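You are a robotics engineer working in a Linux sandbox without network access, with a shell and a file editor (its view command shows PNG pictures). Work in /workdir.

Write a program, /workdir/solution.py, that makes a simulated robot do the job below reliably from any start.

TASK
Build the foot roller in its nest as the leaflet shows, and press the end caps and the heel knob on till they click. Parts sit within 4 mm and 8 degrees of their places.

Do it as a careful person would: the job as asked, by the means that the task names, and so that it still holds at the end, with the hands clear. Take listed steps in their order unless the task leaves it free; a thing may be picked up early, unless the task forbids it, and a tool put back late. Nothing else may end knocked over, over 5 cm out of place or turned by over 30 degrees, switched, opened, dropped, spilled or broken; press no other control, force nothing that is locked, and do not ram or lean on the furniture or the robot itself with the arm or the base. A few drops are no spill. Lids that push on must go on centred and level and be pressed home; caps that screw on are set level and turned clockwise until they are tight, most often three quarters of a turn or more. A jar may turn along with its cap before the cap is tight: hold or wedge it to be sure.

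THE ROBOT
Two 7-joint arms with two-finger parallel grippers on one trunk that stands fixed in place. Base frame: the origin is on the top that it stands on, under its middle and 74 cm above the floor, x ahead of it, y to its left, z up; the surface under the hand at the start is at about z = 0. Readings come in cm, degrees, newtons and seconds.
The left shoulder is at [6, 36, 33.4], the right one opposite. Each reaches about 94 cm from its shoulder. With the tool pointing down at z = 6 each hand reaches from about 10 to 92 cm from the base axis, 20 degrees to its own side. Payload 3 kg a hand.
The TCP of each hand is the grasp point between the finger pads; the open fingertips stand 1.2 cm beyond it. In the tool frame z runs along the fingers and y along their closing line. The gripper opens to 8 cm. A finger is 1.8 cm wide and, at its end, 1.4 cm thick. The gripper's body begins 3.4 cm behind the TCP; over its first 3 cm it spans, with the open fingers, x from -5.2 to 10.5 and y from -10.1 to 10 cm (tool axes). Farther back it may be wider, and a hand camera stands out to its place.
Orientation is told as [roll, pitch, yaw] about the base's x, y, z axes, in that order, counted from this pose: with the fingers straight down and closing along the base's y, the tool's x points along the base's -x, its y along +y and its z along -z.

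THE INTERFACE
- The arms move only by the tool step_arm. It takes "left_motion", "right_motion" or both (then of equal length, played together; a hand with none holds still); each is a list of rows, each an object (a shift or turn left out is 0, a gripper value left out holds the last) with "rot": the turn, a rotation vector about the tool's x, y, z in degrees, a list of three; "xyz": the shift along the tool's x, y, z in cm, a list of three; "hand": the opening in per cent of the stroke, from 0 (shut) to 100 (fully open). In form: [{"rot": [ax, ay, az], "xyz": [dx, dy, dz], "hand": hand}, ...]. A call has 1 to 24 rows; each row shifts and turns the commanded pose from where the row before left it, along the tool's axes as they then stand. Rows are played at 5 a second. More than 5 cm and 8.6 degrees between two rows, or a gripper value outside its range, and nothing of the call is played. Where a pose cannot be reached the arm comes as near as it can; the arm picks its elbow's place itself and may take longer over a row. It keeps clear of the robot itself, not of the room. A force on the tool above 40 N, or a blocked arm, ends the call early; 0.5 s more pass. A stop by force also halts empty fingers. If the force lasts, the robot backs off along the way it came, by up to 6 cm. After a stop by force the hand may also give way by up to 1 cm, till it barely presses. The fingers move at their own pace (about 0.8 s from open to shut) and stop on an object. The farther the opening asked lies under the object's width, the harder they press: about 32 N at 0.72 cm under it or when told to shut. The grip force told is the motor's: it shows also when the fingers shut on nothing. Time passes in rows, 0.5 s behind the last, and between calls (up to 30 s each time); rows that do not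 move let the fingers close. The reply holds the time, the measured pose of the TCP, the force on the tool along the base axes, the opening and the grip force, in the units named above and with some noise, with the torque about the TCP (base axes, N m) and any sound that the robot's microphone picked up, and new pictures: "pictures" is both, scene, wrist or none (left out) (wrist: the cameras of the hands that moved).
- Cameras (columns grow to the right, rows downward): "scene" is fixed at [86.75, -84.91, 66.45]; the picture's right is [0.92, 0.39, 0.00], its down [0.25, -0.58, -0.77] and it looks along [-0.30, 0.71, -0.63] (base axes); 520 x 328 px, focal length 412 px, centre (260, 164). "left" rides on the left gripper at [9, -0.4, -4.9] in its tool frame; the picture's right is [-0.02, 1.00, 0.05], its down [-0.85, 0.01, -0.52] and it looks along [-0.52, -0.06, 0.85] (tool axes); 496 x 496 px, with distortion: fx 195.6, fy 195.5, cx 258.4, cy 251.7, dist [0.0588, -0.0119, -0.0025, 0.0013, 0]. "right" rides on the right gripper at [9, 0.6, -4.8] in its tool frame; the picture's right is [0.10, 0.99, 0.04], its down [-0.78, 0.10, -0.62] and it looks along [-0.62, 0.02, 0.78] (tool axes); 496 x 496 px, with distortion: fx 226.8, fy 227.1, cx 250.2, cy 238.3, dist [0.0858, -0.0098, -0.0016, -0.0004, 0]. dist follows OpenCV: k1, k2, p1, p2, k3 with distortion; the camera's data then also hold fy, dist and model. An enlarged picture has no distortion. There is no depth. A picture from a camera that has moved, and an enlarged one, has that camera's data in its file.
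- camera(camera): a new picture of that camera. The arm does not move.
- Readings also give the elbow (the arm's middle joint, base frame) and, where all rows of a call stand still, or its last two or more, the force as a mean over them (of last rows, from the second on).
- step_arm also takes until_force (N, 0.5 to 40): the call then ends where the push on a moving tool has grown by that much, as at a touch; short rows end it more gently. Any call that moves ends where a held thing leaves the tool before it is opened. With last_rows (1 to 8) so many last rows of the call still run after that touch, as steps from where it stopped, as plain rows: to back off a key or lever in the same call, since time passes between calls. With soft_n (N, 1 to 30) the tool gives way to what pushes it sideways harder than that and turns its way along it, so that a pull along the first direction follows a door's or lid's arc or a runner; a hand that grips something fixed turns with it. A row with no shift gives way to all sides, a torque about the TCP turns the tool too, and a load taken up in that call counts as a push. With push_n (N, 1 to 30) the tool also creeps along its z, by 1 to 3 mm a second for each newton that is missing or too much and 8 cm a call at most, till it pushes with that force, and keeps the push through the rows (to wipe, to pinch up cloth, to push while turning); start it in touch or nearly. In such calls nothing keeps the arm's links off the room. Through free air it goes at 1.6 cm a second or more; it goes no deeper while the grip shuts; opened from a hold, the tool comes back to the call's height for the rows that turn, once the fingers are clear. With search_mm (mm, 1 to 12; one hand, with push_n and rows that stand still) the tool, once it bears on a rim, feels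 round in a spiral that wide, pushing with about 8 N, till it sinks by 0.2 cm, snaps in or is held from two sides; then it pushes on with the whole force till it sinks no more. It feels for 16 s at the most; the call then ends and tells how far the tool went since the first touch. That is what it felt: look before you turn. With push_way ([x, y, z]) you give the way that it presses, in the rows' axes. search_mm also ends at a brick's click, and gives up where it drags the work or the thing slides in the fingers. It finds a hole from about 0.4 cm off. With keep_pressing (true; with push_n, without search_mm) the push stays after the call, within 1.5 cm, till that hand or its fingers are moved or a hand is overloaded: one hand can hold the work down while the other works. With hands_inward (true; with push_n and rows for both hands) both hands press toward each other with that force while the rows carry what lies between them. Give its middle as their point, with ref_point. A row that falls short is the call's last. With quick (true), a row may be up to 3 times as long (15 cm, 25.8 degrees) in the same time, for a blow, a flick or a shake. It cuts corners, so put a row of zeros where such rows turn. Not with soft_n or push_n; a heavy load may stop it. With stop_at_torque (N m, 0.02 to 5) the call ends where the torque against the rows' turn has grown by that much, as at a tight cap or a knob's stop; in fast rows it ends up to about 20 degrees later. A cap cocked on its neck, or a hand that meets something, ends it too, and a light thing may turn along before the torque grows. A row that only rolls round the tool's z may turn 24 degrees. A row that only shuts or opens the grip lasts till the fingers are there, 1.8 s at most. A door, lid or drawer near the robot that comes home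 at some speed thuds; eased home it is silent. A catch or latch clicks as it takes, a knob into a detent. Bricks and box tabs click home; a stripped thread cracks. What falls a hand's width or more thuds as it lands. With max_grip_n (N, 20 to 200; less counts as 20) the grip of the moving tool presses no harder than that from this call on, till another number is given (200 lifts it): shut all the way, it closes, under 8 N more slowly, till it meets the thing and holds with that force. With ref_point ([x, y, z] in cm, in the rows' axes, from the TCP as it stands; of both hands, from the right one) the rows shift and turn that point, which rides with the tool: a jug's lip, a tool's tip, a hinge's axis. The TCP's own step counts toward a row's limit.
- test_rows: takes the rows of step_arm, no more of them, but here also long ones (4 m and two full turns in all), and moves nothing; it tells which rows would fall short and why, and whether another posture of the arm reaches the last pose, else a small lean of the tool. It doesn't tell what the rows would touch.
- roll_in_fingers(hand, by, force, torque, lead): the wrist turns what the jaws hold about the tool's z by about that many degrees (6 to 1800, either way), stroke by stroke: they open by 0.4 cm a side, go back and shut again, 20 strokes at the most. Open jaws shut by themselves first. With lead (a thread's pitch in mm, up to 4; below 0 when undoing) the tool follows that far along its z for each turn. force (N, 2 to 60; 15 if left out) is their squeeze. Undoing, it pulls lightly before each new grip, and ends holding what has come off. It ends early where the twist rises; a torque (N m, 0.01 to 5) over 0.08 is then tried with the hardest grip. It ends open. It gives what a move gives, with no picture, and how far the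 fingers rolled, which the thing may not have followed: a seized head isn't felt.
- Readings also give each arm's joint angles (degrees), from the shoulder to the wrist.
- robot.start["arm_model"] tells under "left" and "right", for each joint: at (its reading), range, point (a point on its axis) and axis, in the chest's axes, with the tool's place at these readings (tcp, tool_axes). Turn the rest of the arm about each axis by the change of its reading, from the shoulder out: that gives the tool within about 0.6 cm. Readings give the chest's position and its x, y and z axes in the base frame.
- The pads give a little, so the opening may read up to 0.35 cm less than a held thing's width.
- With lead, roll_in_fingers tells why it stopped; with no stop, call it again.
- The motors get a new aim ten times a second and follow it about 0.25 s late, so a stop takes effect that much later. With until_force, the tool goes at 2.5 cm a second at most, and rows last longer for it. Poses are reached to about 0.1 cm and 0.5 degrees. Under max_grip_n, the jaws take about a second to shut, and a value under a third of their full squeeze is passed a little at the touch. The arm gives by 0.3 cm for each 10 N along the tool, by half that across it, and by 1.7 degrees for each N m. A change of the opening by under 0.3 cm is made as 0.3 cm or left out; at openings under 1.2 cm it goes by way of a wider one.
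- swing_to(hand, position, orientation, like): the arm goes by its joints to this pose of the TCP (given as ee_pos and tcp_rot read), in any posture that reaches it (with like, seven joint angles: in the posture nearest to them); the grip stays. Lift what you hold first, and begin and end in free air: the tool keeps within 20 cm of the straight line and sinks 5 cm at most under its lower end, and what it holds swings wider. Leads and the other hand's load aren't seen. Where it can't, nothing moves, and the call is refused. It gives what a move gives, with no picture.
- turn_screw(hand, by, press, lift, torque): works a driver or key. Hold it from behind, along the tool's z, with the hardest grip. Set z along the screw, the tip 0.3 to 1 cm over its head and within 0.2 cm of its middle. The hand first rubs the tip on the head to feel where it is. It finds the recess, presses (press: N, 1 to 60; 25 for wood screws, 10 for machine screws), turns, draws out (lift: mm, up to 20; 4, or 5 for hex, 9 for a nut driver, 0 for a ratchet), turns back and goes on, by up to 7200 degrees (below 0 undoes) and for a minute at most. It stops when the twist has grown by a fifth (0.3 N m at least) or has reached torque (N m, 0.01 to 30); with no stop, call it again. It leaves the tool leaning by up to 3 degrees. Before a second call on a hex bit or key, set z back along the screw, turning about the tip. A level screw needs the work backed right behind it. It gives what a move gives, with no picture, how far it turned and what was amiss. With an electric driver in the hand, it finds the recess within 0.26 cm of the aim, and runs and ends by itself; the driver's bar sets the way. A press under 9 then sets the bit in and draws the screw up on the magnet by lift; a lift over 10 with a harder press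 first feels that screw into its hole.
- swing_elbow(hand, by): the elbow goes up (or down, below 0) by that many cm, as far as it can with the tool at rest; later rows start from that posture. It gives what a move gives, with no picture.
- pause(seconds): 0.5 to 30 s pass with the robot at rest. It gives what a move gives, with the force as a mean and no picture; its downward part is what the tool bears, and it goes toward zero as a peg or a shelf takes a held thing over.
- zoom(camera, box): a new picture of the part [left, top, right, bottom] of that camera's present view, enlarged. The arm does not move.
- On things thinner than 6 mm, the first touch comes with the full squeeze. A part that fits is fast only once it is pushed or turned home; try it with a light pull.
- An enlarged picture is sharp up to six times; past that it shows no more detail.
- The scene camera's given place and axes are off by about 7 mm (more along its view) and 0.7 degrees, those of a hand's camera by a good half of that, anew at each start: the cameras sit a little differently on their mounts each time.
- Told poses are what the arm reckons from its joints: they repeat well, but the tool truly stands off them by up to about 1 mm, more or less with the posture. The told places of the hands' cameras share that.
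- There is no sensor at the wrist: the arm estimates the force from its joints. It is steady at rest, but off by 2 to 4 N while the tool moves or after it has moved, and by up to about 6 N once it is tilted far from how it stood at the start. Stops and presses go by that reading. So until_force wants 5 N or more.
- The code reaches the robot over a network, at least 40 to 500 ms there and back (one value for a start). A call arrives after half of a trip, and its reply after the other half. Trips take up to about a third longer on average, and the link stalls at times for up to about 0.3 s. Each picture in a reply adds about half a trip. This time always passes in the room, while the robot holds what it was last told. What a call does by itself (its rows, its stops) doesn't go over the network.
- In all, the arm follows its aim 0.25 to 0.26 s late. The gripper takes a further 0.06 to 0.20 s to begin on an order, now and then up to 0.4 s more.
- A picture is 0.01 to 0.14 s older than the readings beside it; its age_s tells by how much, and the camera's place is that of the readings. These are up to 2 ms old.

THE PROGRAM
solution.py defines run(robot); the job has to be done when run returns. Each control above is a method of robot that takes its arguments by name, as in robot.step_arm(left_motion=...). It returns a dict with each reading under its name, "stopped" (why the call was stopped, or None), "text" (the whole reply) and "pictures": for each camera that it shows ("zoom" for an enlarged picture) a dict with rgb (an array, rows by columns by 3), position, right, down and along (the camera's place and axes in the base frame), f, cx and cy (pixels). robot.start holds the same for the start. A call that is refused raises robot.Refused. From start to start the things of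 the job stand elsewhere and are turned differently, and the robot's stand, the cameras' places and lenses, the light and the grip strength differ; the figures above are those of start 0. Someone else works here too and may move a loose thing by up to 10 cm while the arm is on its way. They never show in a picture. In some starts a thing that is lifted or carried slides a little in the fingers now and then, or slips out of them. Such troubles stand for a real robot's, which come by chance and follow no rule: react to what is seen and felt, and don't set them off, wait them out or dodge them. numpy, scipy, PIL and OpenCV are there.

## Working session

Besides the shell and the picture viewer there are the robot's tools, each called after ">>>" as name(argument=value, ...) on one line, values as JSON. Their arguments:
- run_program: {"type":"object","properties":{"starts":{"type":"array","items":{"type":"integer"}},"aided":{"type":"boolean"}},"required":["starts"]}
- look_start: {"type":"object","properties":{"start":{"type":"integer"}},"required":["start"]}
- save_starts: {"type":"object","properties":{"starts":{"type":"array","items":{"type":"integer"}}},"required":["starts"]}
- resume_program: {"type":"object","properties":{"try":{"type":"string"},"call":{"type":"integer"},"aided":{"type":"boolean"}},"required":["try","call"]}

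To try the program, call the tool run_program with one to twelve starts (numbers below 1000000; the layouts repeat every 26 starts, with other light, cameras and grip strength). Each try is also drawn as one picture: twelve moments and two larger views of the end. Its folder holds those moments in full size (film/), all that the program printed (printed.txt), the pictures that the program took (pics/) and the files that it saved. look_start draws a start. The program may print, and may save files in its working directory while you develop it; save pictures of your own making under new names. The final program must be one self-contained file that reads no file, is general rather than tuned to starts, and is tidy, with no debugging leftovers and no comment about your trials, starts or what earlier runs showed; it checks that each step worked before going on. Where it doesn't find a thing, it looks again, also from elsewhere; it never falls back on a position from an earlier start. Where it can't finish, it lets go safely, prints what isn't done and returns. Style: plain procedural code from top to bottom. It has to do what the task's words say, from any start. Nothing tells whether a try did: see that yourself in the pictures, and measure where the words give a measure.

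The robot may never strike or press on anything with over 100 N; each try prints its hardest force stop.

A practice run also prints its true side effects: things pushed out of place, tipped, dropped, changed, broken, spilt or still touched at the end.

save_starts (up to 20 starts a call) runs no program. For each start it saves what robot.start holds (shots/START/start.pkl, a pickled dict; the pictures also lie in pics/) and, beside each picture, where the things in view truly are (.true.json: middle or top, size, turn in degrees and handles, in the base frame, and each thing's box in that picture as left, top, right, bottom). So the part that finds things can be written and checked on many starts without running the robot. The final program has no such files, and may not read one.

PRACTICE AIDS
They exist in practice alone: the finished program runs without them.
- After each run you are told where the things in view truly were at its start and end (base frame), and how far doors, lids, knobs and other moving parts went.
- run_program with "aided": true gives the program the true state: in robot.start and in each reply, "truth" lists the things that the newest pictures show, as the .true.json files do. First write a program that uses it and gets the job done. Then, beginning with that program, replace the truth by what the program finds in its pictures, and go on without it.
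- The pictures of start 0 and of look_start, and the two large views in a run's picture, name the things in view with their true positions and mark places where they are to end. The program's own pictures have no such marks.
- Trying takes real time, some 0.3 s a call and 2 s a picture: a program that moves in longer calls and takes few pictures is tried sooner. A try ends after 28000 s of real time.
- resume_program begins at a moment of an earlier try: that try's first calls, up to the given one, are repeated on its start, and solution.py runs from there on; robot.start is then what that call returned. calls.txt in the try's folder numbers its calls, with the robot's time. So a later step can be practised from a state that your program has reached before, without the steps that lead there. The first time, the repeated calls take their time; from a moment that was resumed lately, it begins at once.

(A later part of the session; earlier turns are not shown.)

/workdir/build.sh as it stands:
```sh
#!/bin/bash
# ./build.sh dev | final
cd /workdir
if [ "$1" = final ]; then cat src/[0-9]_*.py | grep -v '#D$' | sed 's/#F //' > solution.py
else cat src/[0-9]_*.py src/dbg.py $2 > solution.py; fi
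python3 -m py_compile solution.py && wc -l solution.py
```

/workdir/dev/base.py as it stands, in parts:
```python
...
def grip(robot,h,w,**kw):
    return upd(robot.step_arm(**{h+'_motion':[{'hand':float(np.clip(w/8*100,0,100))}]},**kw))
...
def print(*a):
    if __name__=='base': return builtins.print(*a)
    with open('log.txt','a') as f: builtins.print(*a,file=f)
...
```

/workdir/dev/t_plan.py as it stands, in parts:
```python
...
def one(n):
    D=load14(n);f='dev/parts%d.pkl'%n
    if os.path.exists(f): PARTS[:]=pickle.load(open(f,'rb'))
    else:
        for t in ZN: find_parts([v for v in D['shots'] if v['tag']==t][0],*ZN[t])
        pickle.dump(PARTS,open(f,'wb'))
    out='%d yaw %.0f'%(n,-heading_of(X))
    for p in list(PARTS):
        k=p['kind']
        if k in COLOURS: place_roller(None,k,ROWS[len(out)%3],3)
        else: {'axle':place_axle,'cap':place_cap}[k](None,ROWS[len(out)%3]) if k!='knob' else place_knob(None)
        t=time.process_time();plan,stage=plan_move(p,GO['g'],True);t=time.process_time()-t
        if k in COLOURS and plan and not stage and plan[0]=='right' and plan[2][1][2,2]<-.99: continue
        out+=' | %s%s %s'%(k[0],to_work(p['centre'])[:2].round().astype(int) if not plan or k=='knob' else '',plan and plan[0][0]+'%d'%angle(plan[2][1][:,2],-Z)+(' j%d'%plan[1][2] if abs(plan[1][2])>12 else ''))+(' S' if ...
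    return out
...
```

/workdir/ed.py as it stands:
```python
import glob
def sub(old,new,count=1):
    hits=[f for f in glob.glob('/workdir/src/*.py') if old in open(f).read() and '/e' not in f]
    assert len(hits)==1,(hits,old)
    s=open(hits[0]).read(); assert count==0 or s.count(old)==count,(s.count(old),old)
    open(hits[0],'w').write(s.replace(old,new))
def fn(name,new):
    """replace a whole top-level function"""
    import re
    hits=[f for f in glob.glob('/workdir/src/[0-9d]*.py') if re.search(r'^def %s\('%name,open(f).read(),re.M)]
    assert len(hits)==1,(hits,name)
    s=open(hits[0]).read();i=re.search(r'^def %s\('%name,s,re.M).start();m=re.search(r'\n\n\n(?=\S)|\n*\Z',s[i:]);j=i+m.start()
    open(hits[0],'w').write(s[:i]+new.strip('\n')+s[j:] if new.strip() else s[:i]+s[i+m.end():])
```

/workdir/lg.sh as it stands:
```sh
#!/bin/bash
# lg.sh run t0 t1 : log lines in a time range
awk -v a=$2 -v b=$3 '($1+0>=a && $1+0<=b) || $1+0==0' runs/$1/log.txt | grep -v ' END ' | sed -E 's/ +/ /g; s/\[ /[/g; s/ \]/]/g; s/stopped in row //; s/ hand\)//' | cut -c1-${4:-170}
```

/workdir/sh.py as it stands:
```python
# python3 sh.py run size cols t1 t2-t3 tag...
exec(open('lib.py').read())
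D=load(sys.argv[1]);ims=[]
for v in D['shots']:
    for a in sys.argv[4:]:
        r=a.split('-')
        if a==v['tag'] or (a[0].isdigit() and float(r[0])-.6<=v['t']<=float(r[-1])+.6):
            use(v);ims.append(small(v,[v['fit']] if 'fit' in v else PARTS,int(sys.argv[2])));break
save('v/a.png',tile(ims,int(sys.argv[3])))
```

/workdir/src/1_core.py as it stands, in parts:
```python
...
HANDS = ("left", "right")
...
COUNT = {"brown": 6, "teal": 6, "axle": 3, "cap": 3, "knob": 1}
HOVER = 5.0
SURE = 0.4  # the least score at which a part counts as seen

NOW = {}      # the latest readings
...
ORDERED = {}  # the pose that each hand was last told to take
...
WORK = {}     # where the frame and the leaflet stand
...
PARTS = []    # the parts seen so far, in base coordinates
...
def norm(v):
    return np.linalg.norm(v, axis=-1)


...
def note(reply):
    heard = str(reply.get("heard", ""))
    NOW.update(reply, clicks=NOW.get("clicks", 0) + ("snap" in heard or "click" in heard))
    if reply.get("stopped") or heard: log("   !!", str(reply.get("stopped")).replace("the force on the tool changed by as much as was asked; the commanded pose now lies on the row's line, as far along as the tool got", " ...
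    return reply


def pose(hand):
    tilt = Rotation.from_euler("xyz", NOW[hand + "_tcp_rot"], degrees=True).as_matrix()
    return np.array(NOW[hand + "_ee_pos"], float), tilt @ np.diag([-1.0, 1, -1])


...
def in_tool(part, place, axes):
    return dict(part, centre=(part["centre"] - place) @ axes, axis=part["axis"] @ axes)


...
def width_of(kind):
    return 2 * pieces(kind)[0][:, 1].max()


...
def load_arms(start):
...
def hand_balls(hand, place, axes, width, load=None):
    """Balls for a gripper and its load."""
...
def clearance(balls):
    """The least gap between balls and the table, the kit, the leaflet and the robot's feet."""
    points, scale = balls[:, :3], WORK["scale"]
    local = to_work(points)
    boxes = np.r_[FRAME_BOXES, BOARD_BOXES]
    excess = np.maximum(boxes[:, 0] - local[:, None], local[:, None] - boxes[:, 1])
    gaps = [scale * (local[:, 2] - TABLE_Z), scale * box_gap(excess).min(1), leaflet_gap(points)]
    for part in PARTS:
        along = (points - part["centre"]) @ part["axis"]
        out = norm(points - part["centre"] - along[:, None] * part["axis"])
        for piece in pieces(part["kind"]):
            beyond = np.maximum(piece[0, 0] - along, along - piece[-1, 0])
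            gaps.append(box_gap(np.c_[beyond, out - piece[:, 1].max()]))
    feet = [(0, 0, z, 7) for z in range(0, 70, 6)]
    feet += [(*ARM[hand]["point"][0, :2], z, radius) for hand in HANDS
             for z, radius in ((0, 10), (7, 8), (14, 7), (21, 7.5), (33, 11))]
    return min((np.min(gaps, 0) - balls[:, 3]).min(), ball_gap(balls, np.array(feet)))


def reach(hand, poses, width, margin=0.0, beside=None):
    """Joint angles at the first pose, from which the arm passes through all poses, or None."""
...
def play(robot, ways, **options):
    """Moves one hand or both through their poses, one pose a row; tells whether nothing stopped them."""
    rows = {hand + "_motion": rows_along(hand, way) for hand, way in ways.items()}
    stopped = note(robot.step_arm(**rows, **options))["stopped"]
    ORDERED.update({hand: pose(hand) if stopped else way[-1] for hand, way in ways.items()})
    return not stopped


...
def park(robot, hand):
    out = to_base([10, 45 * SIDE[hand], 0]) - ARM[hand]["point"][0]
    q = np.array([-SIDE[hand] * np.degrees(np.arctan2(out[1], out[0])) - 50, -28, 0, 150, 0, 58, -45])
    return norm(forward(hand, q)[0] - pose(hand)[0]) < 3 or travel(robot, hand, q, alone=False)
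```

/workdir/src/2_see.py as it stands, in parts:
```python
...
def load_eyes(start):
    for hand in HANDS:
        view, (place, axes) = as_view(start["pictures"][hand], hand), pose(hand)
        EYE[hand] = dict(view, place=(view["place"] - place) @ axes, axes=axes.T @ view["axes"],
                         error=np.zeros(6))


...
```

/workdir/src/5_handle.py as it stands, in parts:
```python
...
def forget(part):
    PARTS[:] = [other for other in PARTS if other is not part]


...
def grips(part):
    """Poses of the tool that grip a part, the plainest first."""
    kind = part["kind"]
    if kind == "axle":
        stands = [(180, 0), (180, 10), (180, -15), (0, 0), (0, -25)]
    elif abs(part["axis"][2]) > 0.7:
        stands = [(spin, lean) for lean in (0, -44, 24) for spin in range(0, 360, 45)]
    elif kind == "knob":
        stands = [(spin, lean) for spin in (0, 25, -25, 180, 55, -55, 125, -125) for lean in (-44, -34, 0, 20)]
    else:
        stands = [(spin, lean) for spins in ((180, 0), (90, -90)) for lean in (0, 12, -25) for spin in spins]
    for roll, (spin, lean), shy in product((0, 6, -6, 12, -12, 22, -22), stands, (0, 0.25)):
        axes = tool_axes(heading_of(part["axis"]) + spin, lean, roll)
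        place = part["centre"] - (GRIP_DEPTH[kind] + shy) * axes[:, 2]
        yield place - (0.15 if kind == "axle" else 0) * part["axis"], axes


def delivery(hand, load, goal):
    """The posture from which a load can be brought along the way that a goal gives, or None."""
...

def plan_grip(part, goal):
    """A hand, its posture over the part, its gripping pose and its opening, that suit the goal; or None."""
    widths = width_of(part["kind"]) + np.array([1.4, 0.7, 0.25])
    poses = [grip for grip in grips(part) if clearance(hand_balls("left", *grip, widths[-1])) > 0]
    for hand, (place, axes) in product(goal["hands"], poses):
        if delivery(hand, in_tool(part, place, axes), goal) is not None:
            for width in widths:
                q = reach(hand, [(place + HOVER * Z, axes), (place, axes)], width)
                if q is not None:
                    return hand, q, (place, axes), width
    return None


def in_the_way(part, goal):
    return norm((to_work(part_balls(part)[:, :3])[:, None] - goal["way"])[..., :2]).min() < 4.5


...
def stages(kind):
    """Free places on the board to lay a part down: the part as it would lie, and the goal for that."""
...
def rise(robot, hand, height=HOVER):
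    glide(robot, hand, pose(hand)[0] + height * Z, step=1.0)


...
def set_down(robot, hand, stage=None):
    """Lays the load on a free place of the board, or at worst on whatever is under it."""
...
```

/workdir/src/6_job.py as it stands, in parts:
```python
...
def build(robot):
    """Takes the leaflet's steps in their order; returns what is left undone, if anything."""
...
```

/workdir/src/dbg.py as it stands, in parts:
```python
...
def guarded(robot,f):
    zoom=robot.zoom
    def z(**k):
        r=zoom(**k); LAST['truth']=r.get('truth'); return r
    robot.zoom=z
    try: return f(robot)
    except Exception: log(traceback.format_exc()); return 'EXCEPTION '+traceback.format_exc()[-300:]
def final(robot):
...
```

```bash
cd /workdir && cat > /tmp/e.py <<'EOF'
from ed import *
sub("feet = [(0, 0, z, 7) for z in range(0, 70, 6)]","feet = [(0, 0, z, 7 if z < 10 else 3.5) for z in range(0, 70, 3)]")
fn('plan_grip','''
def approach(hand, part, grip):
    """The hand's posture over a part and the widest opening with which it can come down on it, or None."""
    for width in width_of(part["kind"]) + np.array(PLAY):
        q = reach(hand, [(grip[0] + HOVER * Z, grip[1]), grip], width)
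        if q is not None:
            return hand, q, grip, width
    return None


def plan_grip(part, goal):
    """A hand, its posture over the part, its gripping pose and its opening, that suit the goal; or None."""
    plans = (approach(hand, part, grip) for hand, grip in product(goal["hands"], grips(part))
             if delivery(hand, in_tool(part, *grip), goal) is not None)
    return next(filter(None, plans), None)
''')
sub('''        yield place - (0.15 if kind == "axle" else 0) * part["axis"], axes
''','''        place -= (0.15 if kind == "axle" else 0) * part["axis"]
        if clearance(hand_balls("left", place, axes, width_of(kind) + PLAY[-1])) > 0:
            yield place, axes
''')
fn('plan_move','''
def plan_relay(part, goal, wanted):
    """How to grip a part and where to lay it down, so that it is out of the goal's way and can be gripped for it."""
    plans = list(filter(None, (approach(hand, part, grip) for grip, hand in product(grips(part), HANDS))))
    for lying, stage in stages(part["kind"]):
        if plans and not in_the_way(lying, goal) and (not wanted or plan_grip(lying, goal)):
            for plan in plans:
                if delivery(plan[0], in_tool(part, *plan[2]), stage) is not None:
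                    return plan, stage
    return None, None


def plan_move(part, goal, wanted):
    """How to grip a part, and the stage to lay it on first if it is not wanted or cannot be gripped for the goal."""
    forget(part)
    plan, stage = wanted and plan_grip(part, goal), None
    if not plan:
        plan, stage = plan_relay(part, goal, wanted)
    PARTS.append(part)
    return plan, stage
''')
sub('''HOVER = 5.0
''','''HOVER = 5.0
PLAY = (1.4, 0.7, 0.25)  # by how much the fingers may open wider than a part
''')
EOF
python3 /tmp/e.py 2>&1 || (cp /tmp/e.py ./e_tmp.py && python3 e_tmp.py); ./build.sh dev && time python3 dev/t_plan.py
```

```text
1664 solution.pymultiprocessing.pool.RemoteTraceback: 
"""
Traceback (most recent call last):
  File "/workdir/dev/t_plan.py", line 18, in one
    else: {'axle':place_axle,'cap':place_cap}[k](None,ROWS[len(out)%3]) if k!='knob' else place_knob(None)
                                                                                          ~~~~~~~~~~^^^^^^
  File "/workdir/src/6_job.py", line 241, in place_knob
    home = home + OFFSET #D
                  ^^^^^^
NameError: name 'OFFSET' is not defined
"""

The above exception was the direct cause of the following exception:

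Traceback (most recent call last):
  File "/workdir/dev/t_plan.py", line 23, in <module>
    for r in Pool(2).map(one,N14): print(r)
             ~~~~~~~~~~~^^^^^^^^^
NameError: name 'OFFSET' is not defined

real	0m10.537s
user	0m17.597s
sys	0m0.185s
```

```bash
cd /workdir && rm -f e_tmp.py; grep -c "^PLAY" src/1_core.py; grep -n "^def approach\|^def plan_grip\|^def plan_relay\|^def plan_move" src/5_handle.py; grep -n "feet = " src/1_core.py; sed -i 's/^GO={}/GO={};OFFSET=np.zeros(3)/' dev/t_plan.py && time python3 dev/t_plan.py
```

```text
1
114:def approach(hand, part, grip):
123:def plan_grip(part, goal):
134:def plan_relay(part, goal, wanted):
145:def plan_move(part, goal, wanted):
290:    feet = [(0, 0, z, 7 if z < 10 else 3.5) for z in range(0, 70, 3)]
78 yaw 2 | a l0 j-28 | a l10 j22 | a l0 j26 | k[-11  35] l44 | c r0 | c r0 | c r12
79 yaw 1 | a l11 j24 | a l0 j25 | a l10 j23 | k[-9 45] l44 | c r0 | c r0 j-29 | c r0 j-28
80 yaw 55 | t r12 | a l0 | a l0 | a l0 | k[-15  46] r20 S 6s | c r0 | c r0 | c r0
81 yaw 41 | a l12 | a l0 | a l0 | k[-11  42] l44 | c r0 | c r0 | c r0
83 yaw 4 | a l0 | a l0 j22 | a l0 j27 | k[-15  46] l44 | c r0 | c r0 j-19 | c l0 S | c[-14  36] None
84 yaw -2 | a l0 j-29 | a l0 j-25 | a l0 j27 | k[-16  39] l0 S 5s | c r0 j29 | c l0 S | c r12 j16 | c[-13  36] None
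85 yaw -44 | b l0 j-13 | b l0 | b l0 | b l0 | t r12 | t r12 | t r13 | t r13 | a l0 | a l0 | a l0 | k[ 0 42] l44 | c l0 S | c l0 S | c l0 S | c[-13  36] None
86 yaw 4 | a l0 j27 | a l0 j22 | a l0 j17 | k[-12  38] l34 | c r0 j-20 | c r6 j-28 | c r0
87 yaw -57 | b l0 | b l0 | b l0 | b l0 | b l0 | b r12 | t r12 | t l0 | t r12 | t r12 | t l0 | a l0 | a l0 | a l0 | k[-12  37] l45 | c l0 S | c l25 S | c l0 S
88 yaw 51 | a l0 | a l0 | a l0 | k[-14  44] r44 S 6s | c r0 | c r0 | c r0
real	0m37.672s
user	1m1.633s
sys	0m0.356s
```

```bash
cd /workdir && cat > e_tmp.py <<'EOF'
from ed import *
fn('run','''
def withdraw(robot):
    """Lays down whatever the hands still hold and takes them clear of the work."""
    for hand in sorted(HANDS, key=lambda hand: norm(pose(hand)[0] - WORK["origin"])):
        ORDERED[hand] = pose(hand)
        set_down(robot, hand)
        if not park(robot, hand):
            rise(robot, hand, 10)


def run(robot):
    note(robot.start)
    load_arms(robot.start)
    load_eyes(robot.start)
    try:
        undone = guarded(robot, build) #D
        #F undone = build(robot)
    except robot.Refused as refusal:
        undone = f"the rest of the job, as the robot refused a call ({refusal})"
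    withdraw(robot)
    final(robot) #D
    print("Not done: " + undone if undone else "The foot roller is built.")
''')
sub('''    ORDERED.update({hand: pose(hand) if stopped else way[-1] for hand, way in ways.items()})
''','''    if stopped and "force" not in stopped:
        note(robot.pause(seconds=1))
    ORDERED.update({hand: pose(hand) if stopped else way[-1] for hand, way in ways.items()})
''')
EOF
python3 e_tmp.py; rm e_tmp.py; ./build.sh dev; grep -h '!!' runs/02*/log.txt | sed -E 's/^ *[0-9.]+ +//; s/[0-9]+/N/g' | sort | uniq -c | sort -rn | cut -c1-260 | head -12
```

```text
1677 solution.py
     33 !! stopped in row N (right hand): touch 
     18 !! stopped in row N (right hand): the force on the tool changed by as much as was asked; the commanded pose now lies on the row's line, as far along as the tool got 
     16 !! stopped in row N (left hand): touch 
      9 !! None snap
      3 !! stopped in row N (left hand): the force on the tool changed by as much as was asked; the commanded pose now lies on the row's line, as far along as the tool got 
      2 !! stopped in row N (right hand): the force on the tool passed its limit at N N (the readings are from after the stop); the commanded pose is now the measured one 
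      2 !! stopped in row N (left hand): it sank and bears again, or is held from two sides; the commanded pose is now the measured one 
```

>>> run_program(starts=[0,9], aided=true)

```text
start 0: the program ran to its end; ended at 1561 s after 891 calls; force stops 0; side effects: none; picture: runs/024_start0/film.png
truly, at the start (base frame, cm): ribbed brown roller middle [68.8, -46.8, 2.5], turned 4.0 degrees; fluted teal roller middle [68.6, -41.2, 2.5], turned 2.0 degrees; fluted teal roller middle [61.9, -35.7, 2.5], turned 2.0 degrees; ribbed brown roller middle [68.5, -35.5, 2.5], turned 2.0 degrees; roller axle middle [52.2, 3.5, 2.1], turned -178.0 degrees; fluted teal roller middle [48.8, -36.1, 2.5], turned -174.0 degrees; ribbed brown roller middle [62.1, -40.8, 2.5], turned -5.0 degrees; ribbed brown roller middle [49.3, -49.4, 2.5], turned -175.0 degrees; fluted teal roller middle [55.7, -47.2, 2.5], turned 2.0 degrees; roller axle middle [48.5, 3.4, 2.1], turned -178.0 degrees; ribbed brown roller middle [55.5, -41.6, 2.5], turned 2.0 degrees; fluted teal roller middle [62.4, -47.0, 2.5], turned -178.0 degrees; fluted teal roller middle [49.0, -41.7, 2.5], turned 4.0 degrees; ribbed brown roller middle [55.5, -35.9, 2.5], turned -178.0 degrees; roller axle middle [44.7, 3.3, 2.1], turned -178.0 degrees; axle end cap middle [67.0, 18.0, 1.9], turned 2.0 degrees
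truly, at the end (base frame, cm): ribbed brown roller middle [56.1, -12.6, 3.5], turned -178.0 degrees; fluted teal roller middle [67.9, -17.7, 3.5], turned -178.0 degrees; fluted teal roller middle [67.8, -14.9, 3.5], turned -178.0 degrees; ribbed brown roller middle [67.7, -12.1, 3.5], turned -178.0 degrees; roller axle middle [67.8, -16.0, 3.6], turned 2.0 degrees; fluted teal roller middle [61.9, -12.3, 3.5], turned 2.0 degrees; ribbed brown roller middle [62.0, -15.2, 3.5], turned -178.0 degrees; ribbed brown roller middle [56.3, -21.0, 3.5], turned -178.0 degrees; fluted teal roller middle [56.1, -15.4, 3.5], turned -178.0 degrees; roller axle middle [62.0, -16.2, 3.6], turned -178.0 degrees; ribbed brown roller middle [62.0, -18.0, 3.5], turned -178.0 degrees; fluted teal roller middle [56.2, -18.2, 3.5], turned 2.0 degrees; fluted teal roller middle [62.1, -20.8, 3.5], turned -178.0 degrees; ribbed brown roller middle [67.9, -20.6, 3.5], turned -178.0 degrees; roller axle middle [56.2, -16.3, 3.6], turned 2.0 degrees; axle end cap middle [68.1, -24.4, 3.6], turned -178.0 degrees
The foot roller is built.

start 9: the program ran to its end; ended at 2331 s after 1334 calls; force stops 0; side effects: none; picture: runs/024_start9/film.png
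truly, at the start (base frame, cm): ribbed brown roller middle [26.9, -29.8, 2.1], turned -56.0 degrees; fluted teal roller middle [35.9, -24.1, 2.1], turned 120.0 degrees; fluted teal roller middle [28.4, -12.5, 2.1], turned 123.0 degrees; ribbed brown roller middle [32.1, -18.2, 2.1], turned -57.0 degrees; roller axle middle [62.0, 11.8, 1.6], turned 123.0 degrees; fluted teal roller middle [24.6, -6.6, 2.1], turned -57.0 degrees; ribbed brown roller middle [13.5, -13.8, 2.1], turned -63.0 degrees; ribbed brown roller middle [23.4, -15.7, 2.1], turned 118.0 degrees; fluted teal roller middle [31.7, -26.7, 2.1], turned -57.0 degrees; roller axle middle [59.9, 15.2, 1.6], turned 123.0 degrees; ribbed brown roller middle [19.2, -18.4, 2.1], turned 115.0 degrees; fluted teal roller middle [27.1, -21.5, 2.1], turned -60.0 degrees; fluted teal roller middle [19.6, -9.9, 2.1], turned 128.0 degrees; ribbed brown roller middle [22.1, -24.6, 2.1], turned -57.0 degrees; roller axle middle [57.7, 18.5, 1.6], turned 123.0 degrees; axle end cap middle [83.1, 6.5, 1.4], turned -57.0 degrees
truly, at the end (base frame, cm): ribbed brown roller middle [42.1, -5.0, 3.1], turned -57.0 degrees; fluted teal roller middle [53.8, -12.0, 3.1], turned 123.0 degrees; fluted teal roller middle [51.3, -13.6, 3.1], turned 123.0 degrees; ribbed brown roller middle [56.4, -10.2, 3.1], turned -57.0 degrees; roller axle middle [52.2, -10.3, 4.8], turned -49.0 degrees; fluted teal roller middle [52.9, -5.2, 3.1], turned 123.0 degrees; ribbed brown roller middle [49.5, -0.1, 3.1], turned -57.0 degrees; ribbed brown roller middle [48.8, -15.3, 3.1], turned 123.0 degrees; fluted teal roller middle [45.4, -10.1, 3.1], turned 123.0 degrees; roller axle middle [46.2, -2.3, 3.2], turned -57.0 degrees; ribbed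 brown roller middle [50.4, -6.9, 3.1], turned 123.0 degrees; fluted teal roller middle [47.1, -1.8, 3.1], turned -57.0 degrees; fluted teal roller middle [44.6, -3.4, 3.1], turned -57.0 degrees; ribbed brown roller middle [47.9, -8.5, 3.1], turned -57.0 degrees; roller axle middle [57.6, 18.5, 1.6], turned -57.0 degrees; axle end cap middle [63.5, -1.2, 1.4], turned 123.0 degrees
Not done: the end cap of row 1, and all steps after it
```

```bash
cd /workdir && ./lg.sh 024_start9 0 3000 190 | grep -v "refit\|  grip\|lowered\|touch" | awk '$1>380' | head -90
```

```text
 399.2 survey right ('brown', 'teal') (-4, -25) [('brown', 4), ('teal', 4)]
 399.2 fetch teal [-14.14 -19.85 1.69] h91 d1 s0.92 ('right', [58, 4, 0, 165, 0, 11, 24], [0.0, 0.0, -1.0], 4.78) None 0.14
 410.5 close right teal [-14.13 -19.79 1.68] h90 d0 s0.79 err [-0.05 -0.01 0.04 -0.13 90.]
 416.5 grip 3.42 3.38 42.2 [0.2 0.2 1.3]
 428.1 inspect teal 0.81 [-0.21 -0.01 -0.08] [0.2 -0. 3.8] guess err [0.02 -0.01 0.04 0.4 90.] 3.42
 436.8 let go teal [-0.04 4.42 2.82] h-90 d0 s0.81
 438.6 fetch brown [6.15 -30.43 1.47] h-49 d89 s0.51 ('left', [73, 58, 5, 64, -16, 79, -204], [-0.27, 0.31, -0.91], 4.86) [2. 15. 2.29] 14.55
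 476.8 would fall short left [53.8 23.9 11.2 106.8 -12.9 68.7 -148.3] [73. 58. 5. 64. -16. 79. -204.] row 10, 11, 12, 13, 14, 15, 16, 17, 18 (row 10: the arm would meet the other arm; short 
 476.8 fetch brown [6.15 -30.43 1.47] h-49 d89 s0.51 ('left', [73, 58, 5, 64, -16, 79, -204], [-0.27, 0.31, -0.91], 4.86) [2. 15. 2.29] 14.82
 476.8 would fall short left [53.8 23.9 11.2 106.8 -12.9 68.7 -148.3] [73. 58. 5. 64. -16. 79. -204.] row 10, 11, 12, 13, 14, 15 (row 10: the arm would meet the other arm; short by 1.9 cm an
 476.8 fetch brown [-7.27 -30.68 1.47] h-173 d89 s0.70 ('left', [71, 26, 4, 127, 52, 26, -112], [0.05, -0.4, -0.91], 4.86) [2. 15. 2.29] 13.03
 510.5 close left brown [-7.24 -30.63 1.74] h85 d-1 s0.69 err [-0.05 -0.09 0.01 -0.01 90.]
 510.5 fetch brown [-7.24 -30.63 1.74] h85 d-1 s0.69 ('left', [76, 27, 0, 125, 0, 29, 104], [0.0, 0.0, -1.0], 4.86) None 0.91
 521.2 posture left [76. 27. -0. 125. -0. 29. 104.] [102. 29. -24. 124. 23. 31. 88.] [-0.06 -0.05 -0.07] -2.54
 522.1 close left brown [-7.28 -30.69 1.72] h84 d-0 s0.84 err [-0.09 -0.15 -0. -1.02 90.]
 528.5 grip 3.39 3.46 41.4 [-0.1 -0.8 0.3]
 538.9 inspect brown 0.63 [-0.18 -0.01 0.01] [0.1 -0. 3.1] guess err [0.07 0.03 0.01 -36.3 91.] 3.39
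 547.7 let go brown [0.03 1.49 2.8] h-90 d-0 s0.63
 549.5 fetch brown [-0.57 -31.83 1.49] h29 d89 s0.52 ('left', [68, 37, 3, 107, 33, 43, -119], [-0.11, -0.39, -0.91], 4.86) [2. 15. 2.29] 11.83
 566.0 close left brown [-0.55 -31.67 1.73] h89 d-0 s0.84 err [0.04 -0.13 0.08 -1.13 90.]
 566.0 fetch brown [-0.55 -31.67 1.73] h89 d-0 s0.84 ('left', [75, 35, 0, 109, 0, 36, -73], [0.0, 0.0, -1.0], 4.86) None 0.53
 569.6 close left brown [-0.59 -31.66 1.73] h92 d0 s0.84 err [-0. -0.13 0.08 1.5 90.]
 576.1 grip 3.42 3.46 41.7 [0.2 -0.6 0.3]
 582.2 inspect brown 0.65 [0.04 -0.03 -0.02] [-0.1 0. -2.7] guess err [-0.2 0.01 0.02 -2. 90.] 3.42
 591.2 let go brown [-0.03 -1.42 2.91] h90 d0 s0.65
 600.3 closed up [0. -0.04 -0.01] [-0.01 -1.66 0.9]
 602.6 fetch teal [6.17 -24.76 1.72] h91 d-0 s0.91 ('left', [68, 42, 0, 97, 0, 42, 102], [0.0, 0.0, -1.0], 4.78) None 0.76
 612.6 posture left [68. 42. -0. 97. -0. 42. 102.] [86. 44. -20. 96. 21. 44. 89.] [-0.06 -0.11 -0.03] 0.48
 614.0 close left teal [6.15 -24.77 1.68] h90 d0 s0.84 err [-0.11 -0.05 -0.08 0.17 90.]
 620.5 grip 3.39 3.38 42.2 [0.6 -3.3 1.5]
 631.4 inspect teal 0.79 [-0.11 -0.02 -0.1] [0. 0. 2.1] guess err [-0.14 0.03 0.12 -3.2 90.] 3.39
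 638.0 let go teal [0.02 -4.38 2.78] h-90 d0 s0.79
 650.1 review left []
 659.1 survey left ('axle', 'knob', 'cap') (-8, 21) [('axle', 3), ('knob', 1), ('cap', 3)]
 659.1 fetch axle [6.02 16.18 1.24] h-74 d-0 s0.74 ('left', [33, 50, 0, 82, 0, 48, -97], [0.0, 0.0, -1.0], 3.54) None 0.07
 665.6 close left axle [6.04 16.14 1.25] h-83 d-1 s0.74 err None
 672.0 grip 2.07 2.14 41.9 [-0.2 -0.1 1.3]
 676.0 inspect axle 0.81 [0.32 0.01 -0.18] [0.1 0. -2.5] guess err None 2.07
 677.5 tip 0 [-0.6 0. -1.3] 0.0 err [-0.14 -0.05 -2.71 -53.29 73.]
 678.5 tip 5 [-0.42 0. -1.24] 0.45 err None
 691.7 pushed 0 0 [0.11 9. 3.39] [-0.13 -0.39 0.6]
 695.6 pushed 0 -0.22 [0.04 9.06 3.26] [0.21 0.7 0.]
 699.8 pushed 0 0.22 [-0.05 8.93 3.31] [0.61 -0.16 2.1]
 700.7 glide off left [0.02 0.01 -0.26] [0.78 -0.63 1.2]
 703.7 pushed 0 0 [0.05 8.92 3.03] [-0.1 -0.53 0.2]
 707.7 glide off left [0.05 0.63 0.32] [0.03 10.35 4.]
 707.7 pushed 0.22 0 [0.16 8.68 3.27] [0.03 10.35 4.]
 711.4 glide off left [0.01 0.64 0.29] [0.71 9.55 3.]
 711.4 pushed -0.22 0 [-0.1 8.69 3.24] [0.71 9.55 3.]
 715.4 pushed 0 -0.45 [-0.01 8.84 3.1] [0.81 -0.41 1.1]
 719.4 glide off left [-0.05 0.59 0.07] [0.37 9.41 -1.]
 719.4 pushed 0 0.45 [-0.05 8.64 3.24] [0.37 9.41 -1.]
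 730.5 inspect axle 0.8 [0.07 0.02 -0.13] [-0.2 -0. -2.] guess err None 2.07
 737.6 let go axle [2.08 14.95 1.5] h-180 d-0 s0.80
 745.0 survey left ('axle', 'knob', 'cap') (-8, 21) [('axle', 3), ('knob', 1), ('cap', 3)]
 745.0 fetch axle [0.85 14.61 1.24] h-179 d-0 s0.88 ('left', [33, 42, 0, 98, 0, 40, -203], [0.0, 0.0, -1.0], 3.54) None 0.06
 753.7 close left axle [1.02 14.53 1.23] h179 d0 s0.90 err [0.07 -0.03 -0.42 -3.64 86.]
 759.9 grip 2.04 2.14 41.5 [-0.4 -0.4 0.6]
 766.4 inspect axle 0.87 [0.13 0.01 0.03] [0. -0. -2.2] guess err [0.03 -0.04 0.36 -4.3 86.] 2.04
 767.9 tip 0 [-0.6 0. -1.3] -0.0 err [-0.24 0.17 -0.76 -4.01 88.]
 769.1 tip 5 [-0.33 0. -1.09] 0.52 err [-0.03 0.23 -1.36 -8.14 83.]
 782.4 pushed 0 0 [0.24 8.75 3.29] [0.78 -0.63 -0.1]
 786.3 pushed 0 -0.22 [0.04 8.79 3.24] [0.69 0.15 1.]
 790.5 pushed 0 0.22 [0.1 8.59 3.4] [0.4 1.53 0.5]
 794.4 pushed 0 0 [0.05 8.72 3.24] [0.86 0.04 1.1]
 798.5 pushed 0.22 0 [0.13 8.63 3.31] [-0.09 0.41 1.8]
 802.2 glide off left [0.02 0.53 0.41] [-0.01 9.18 6.4]
 802.2 pushed -0.22 0 [-0.09 8.58 3.35] [-0.01 9.18 6.4]
 806.0 glide off left [0.03 0.66 0.41] [0.14 10.51 6.]
 806.0 pushed 0 -0.45 [0.03 8.71 3.13] [0.14 10.51 6.]
 809.8 glide off left [0. 0.47 0.09] [2.61 8.08 0.]
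 809.8 pushed 0 0.45 [0. 8.52 3.26] [2.61 8.08 0.]
 827.5 inspect axle 0.67 [0.02 -0.02 -0.33] [0. -0. 0.] guess err None 2.07
 834.0 let go axle [2.03 14.89 1.53] h90 d0 s0.67
 846.1 survey left ('axle', 'knob', 'cap') (-8, 21) [('axle', 3), ('knob', 1), ('cap', 3)]
 846.1 fetch axle [1.66 15.97 1.24] h90 d0 s0.76 ('left', [32, 43, 0, 95, 0, 42, 65], [0.0, 0.0, -1.0], 3.54) None 0.06
 859.2 close left axle [1.74 15.76 1.23] h92 d1 s0.62 err [-0.3 -0.18 0.36 4.45 93.]
 865.3 grip 2.04 2.14 42.1 [-0.7 0.2 0.9]
 876.7 inspect axle 0.78 [0.03 0.01 0.09] [0. 0. 0.9] guess err [0.15 0.04 -0.42 2.6 92.] 2.04
 878.2 tip 0 [-0.03 0. -1.3] 0.44 err [0.09 0.15 -0.43 0.89 91.]
 881.4 pushed 0 0 [-0.07 23.96 2.96] [0.08 -0.05 0.4]
 885.1 pushed 0 -0.22 [0.01 23.95 2.72] [0.02 0.58 1.1]
 899.1 pushed 0 0.22 [0.15 8.49 3.69] [0.15 1.33 1.2]
 900.1 let go axle [0.15 8.49 3.69] h-90 d-1 s0.78
 923.7 survey right ('brown', 'teal') (-4, -25) [('brown', 2), ('teal', 2)]
 923.7 fetch brown [-14.29 -33.08 1.47] h141 d88 s0.49 ('left', [74, 39, 1, 102, 16, 80, 16], [-0.69, -0.07, -0.72], 4.86) [2. 15. 2.29] 15.42
 964.5 posture left [74. 39. 1. 102. 16. 80. 16.] [42. 47. 37. 103. -7. 78. 32.] [-0.07 0.1 -0.02] 8.4
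 965.6 close left brown [-14.03 -32.86 1.71] h85 d-0 s0.66 err [-0.03 0.09 -0.03 1.27 90.]
 965.6 fetch brown [-14.03 -32.86 1.71] h85 d-0 s0.66 ('left', [79, 20, 3, 137, 30, 21, -98], [-0.02, -0.21, -0.98], 4.86) None 0.99
 976.5 close left brown [-13.99 -33.05 1.71] h85 d-1 s0.90 err [0.01 -0.1 -0.03 0.65 90.]
```

View /workdir/runs/024_start9/film.png

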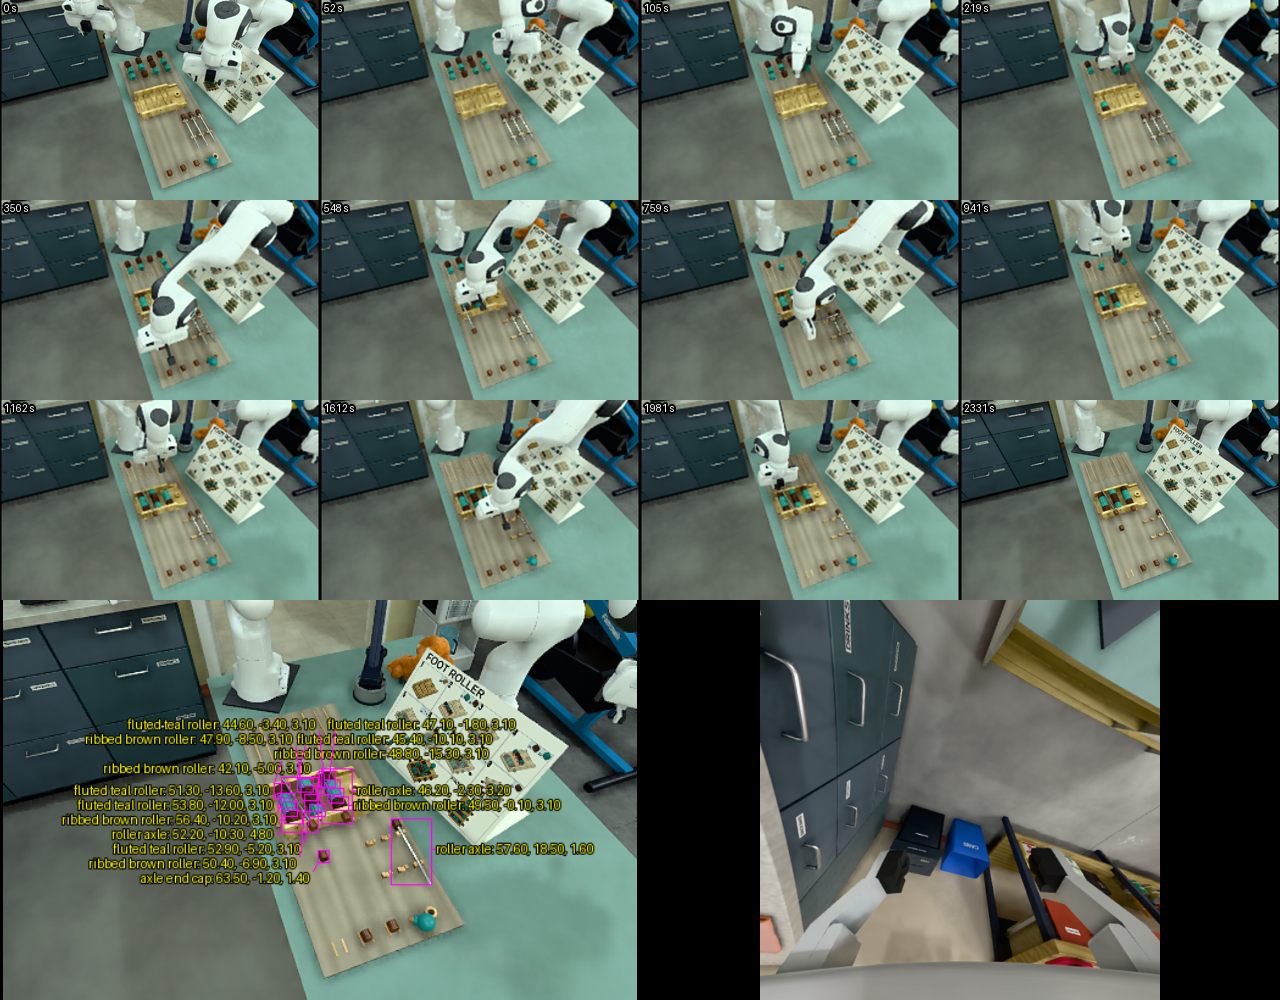

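```bash
cd /workdir && ./lg.sh 024_start9 290 400 190 | grep -v "touch"; echo; grep -h " tip \|pushed" runs/024_start0/log.txt | sed -E 's/ +/ /g'; rm -f v/a.png; python3 sh.py 024_start9 330 4 tip
```

```text
 291.7 inspect brown 0.67 [-0.13 -0.03 -0.] [0.1 -0. 2.9] guess err [0.02 0.05 -0.01 -6.9 90.] 3.39
 291.7 refit 1.0 [0.02 0. -0.02] 0.13
 297.5 lowered -4.37 [5.97 -4.34 2.83] [-0.8 -1.6 0.1]
 299.0 let go brown [5.97 -4.34 2.83] h-90 d-0 s0.67
 310.7 refit 0.99 [-0.04 -0.05 0.01] 0.01
 310.7 review left []
 319.7 survey left ('axle', 'knob', 'cap') (-8, 21) [('axle', 3), ('knob', 1), ('cap', 3)]
 319.7 fetch axle [-9.35 12.94 1.24] h90 d0 s0.77 ('left', [30, 28, 0, 123, 0, 29, 63], [0.0, 0.0, -1.0], 2.84) None 0.06
 332.6 close left axle [-9.28 12.92 1.24] h91 d0 s0.67 err [-0.16 -0.04 -0.04 0.67 90.]
 339.0 grip 2.04 2.14 42.2 [0.7 -0.5 0.7]
 350.4 inspect axle 0.88 [0.13 -0.02 0.02] [0. 0. -1.5] guess err [-0.08 0.14 -0.05 -0.4 90.] 2.04
 351.9 tip 0 [-0.6 0. -1.3] 0.0 err [-0.2 0.07 -0.5 7. 92.]
 352.8 tip 5 [-0.51 -0. -0.58] 0.48 err [-0.09 0.08 -0.81 -18.77 86.]
 366.2 pushed 0 0 [5.84 8.75 3.18] [0.56 -0.24 -0.3]
 369.9 glide off left [-0. 0.52 0.43] [1.11 9.42 6.5]
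 369.9 pushed 0 -0.22 [6. 8.57 3.26] [1.11 9.42 6.5]
 373.6 glide off left [-0.03 0.44 0.24] [-1.01 8.17 2.8]
 373.6 pushed 0 0.22 [5.97 8.5 3.3] [-1.01 8.17 2.8]
 375.6 let go axle [5.96 8.5 3.3] h-90 d0 s0.88
 399.2 survey right ('brown', 'teal') (-4, -25) [('brown', 4), ('teal', 4)]
 399.2 fetch teal [-14.14 -19.85 1.69] h91 d1 s0.92 ('right', [58, 4, 0, 165, 0, 11, 24], [0.0, 0.0, -1.0], 4.78) None 0.14

 374.0 tip 0 [ 0.06 0. -0.7 ] 0.86 err [ 0.02 0.08 -0.04 12.12 92. ]
 387.0 pushed 0 0 [5.95 8.18 2.92] [-0.66 1.12 -2.9 ]
 650.9 tip 0 [ 0.03 0. -0.13] 0.99 err [-0.02 0.03 -0.01 -3.12 91. ]
 663.9 pushed 0 0 [-0.04 8.13 2.94] [-1.04 2.03 -1.4 ]
 908.0 tip 0 [-0.03 0. -0.85] 0.6 err [-0.02 0.13 -0.24 3.89 91. ]
 911.3 pushed 0 0 [-6.03 23.95 2.88] [-1.43 2.44 -0.1 ]
 915.0 pushed 0 -0.22 [-6.04 23.95 2.79] [ 0.15 1.8 -0.8 ]
 918.9 pushed 0 0.22 [-5.93 23.96 3.11] [-2.34 2.07 -0.2 ]
 920.8 tip 0 [-0.03 0. 0.08] 0.55 err [ -0.01 0.13 -0.29 -15.32 87. ]
 924.2 pushed 0 0 [-6.02 23.94 2.93] [-0.75 1.72 0.2 ]
 928.0 pushed 0.22 0 [-5.78 23.96 2.95] [-1.65 1.95 -1.1 ]
 931.8 pushed -0.22 0 [-6.23 23.93 2.9 ] [-1.54 2.04 -0.1 ]
 933.7 tip 0 [ 0.12 -0. -0.49] 0.53 err [ 0.07 0.14 -0.62 -13.49 87. ]
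 937.1 pushed 0 -0.45 [-6. 23.89 2.54] [-2.54 2.27 -0.1 ]
 950.6 pushed 0 0.45 [-6.03 8.8 3.57] [-1.68 0.85 0.5 ]
1018.4 tip 0 [-0.03 0. -0.04] 0.98 err [-0.07 0.29 0.05 2.1 90. ]
1031.8 pushed 0 0 [-6.1 8.37 2.92] [-1.37 1.14 0.1 ]
```

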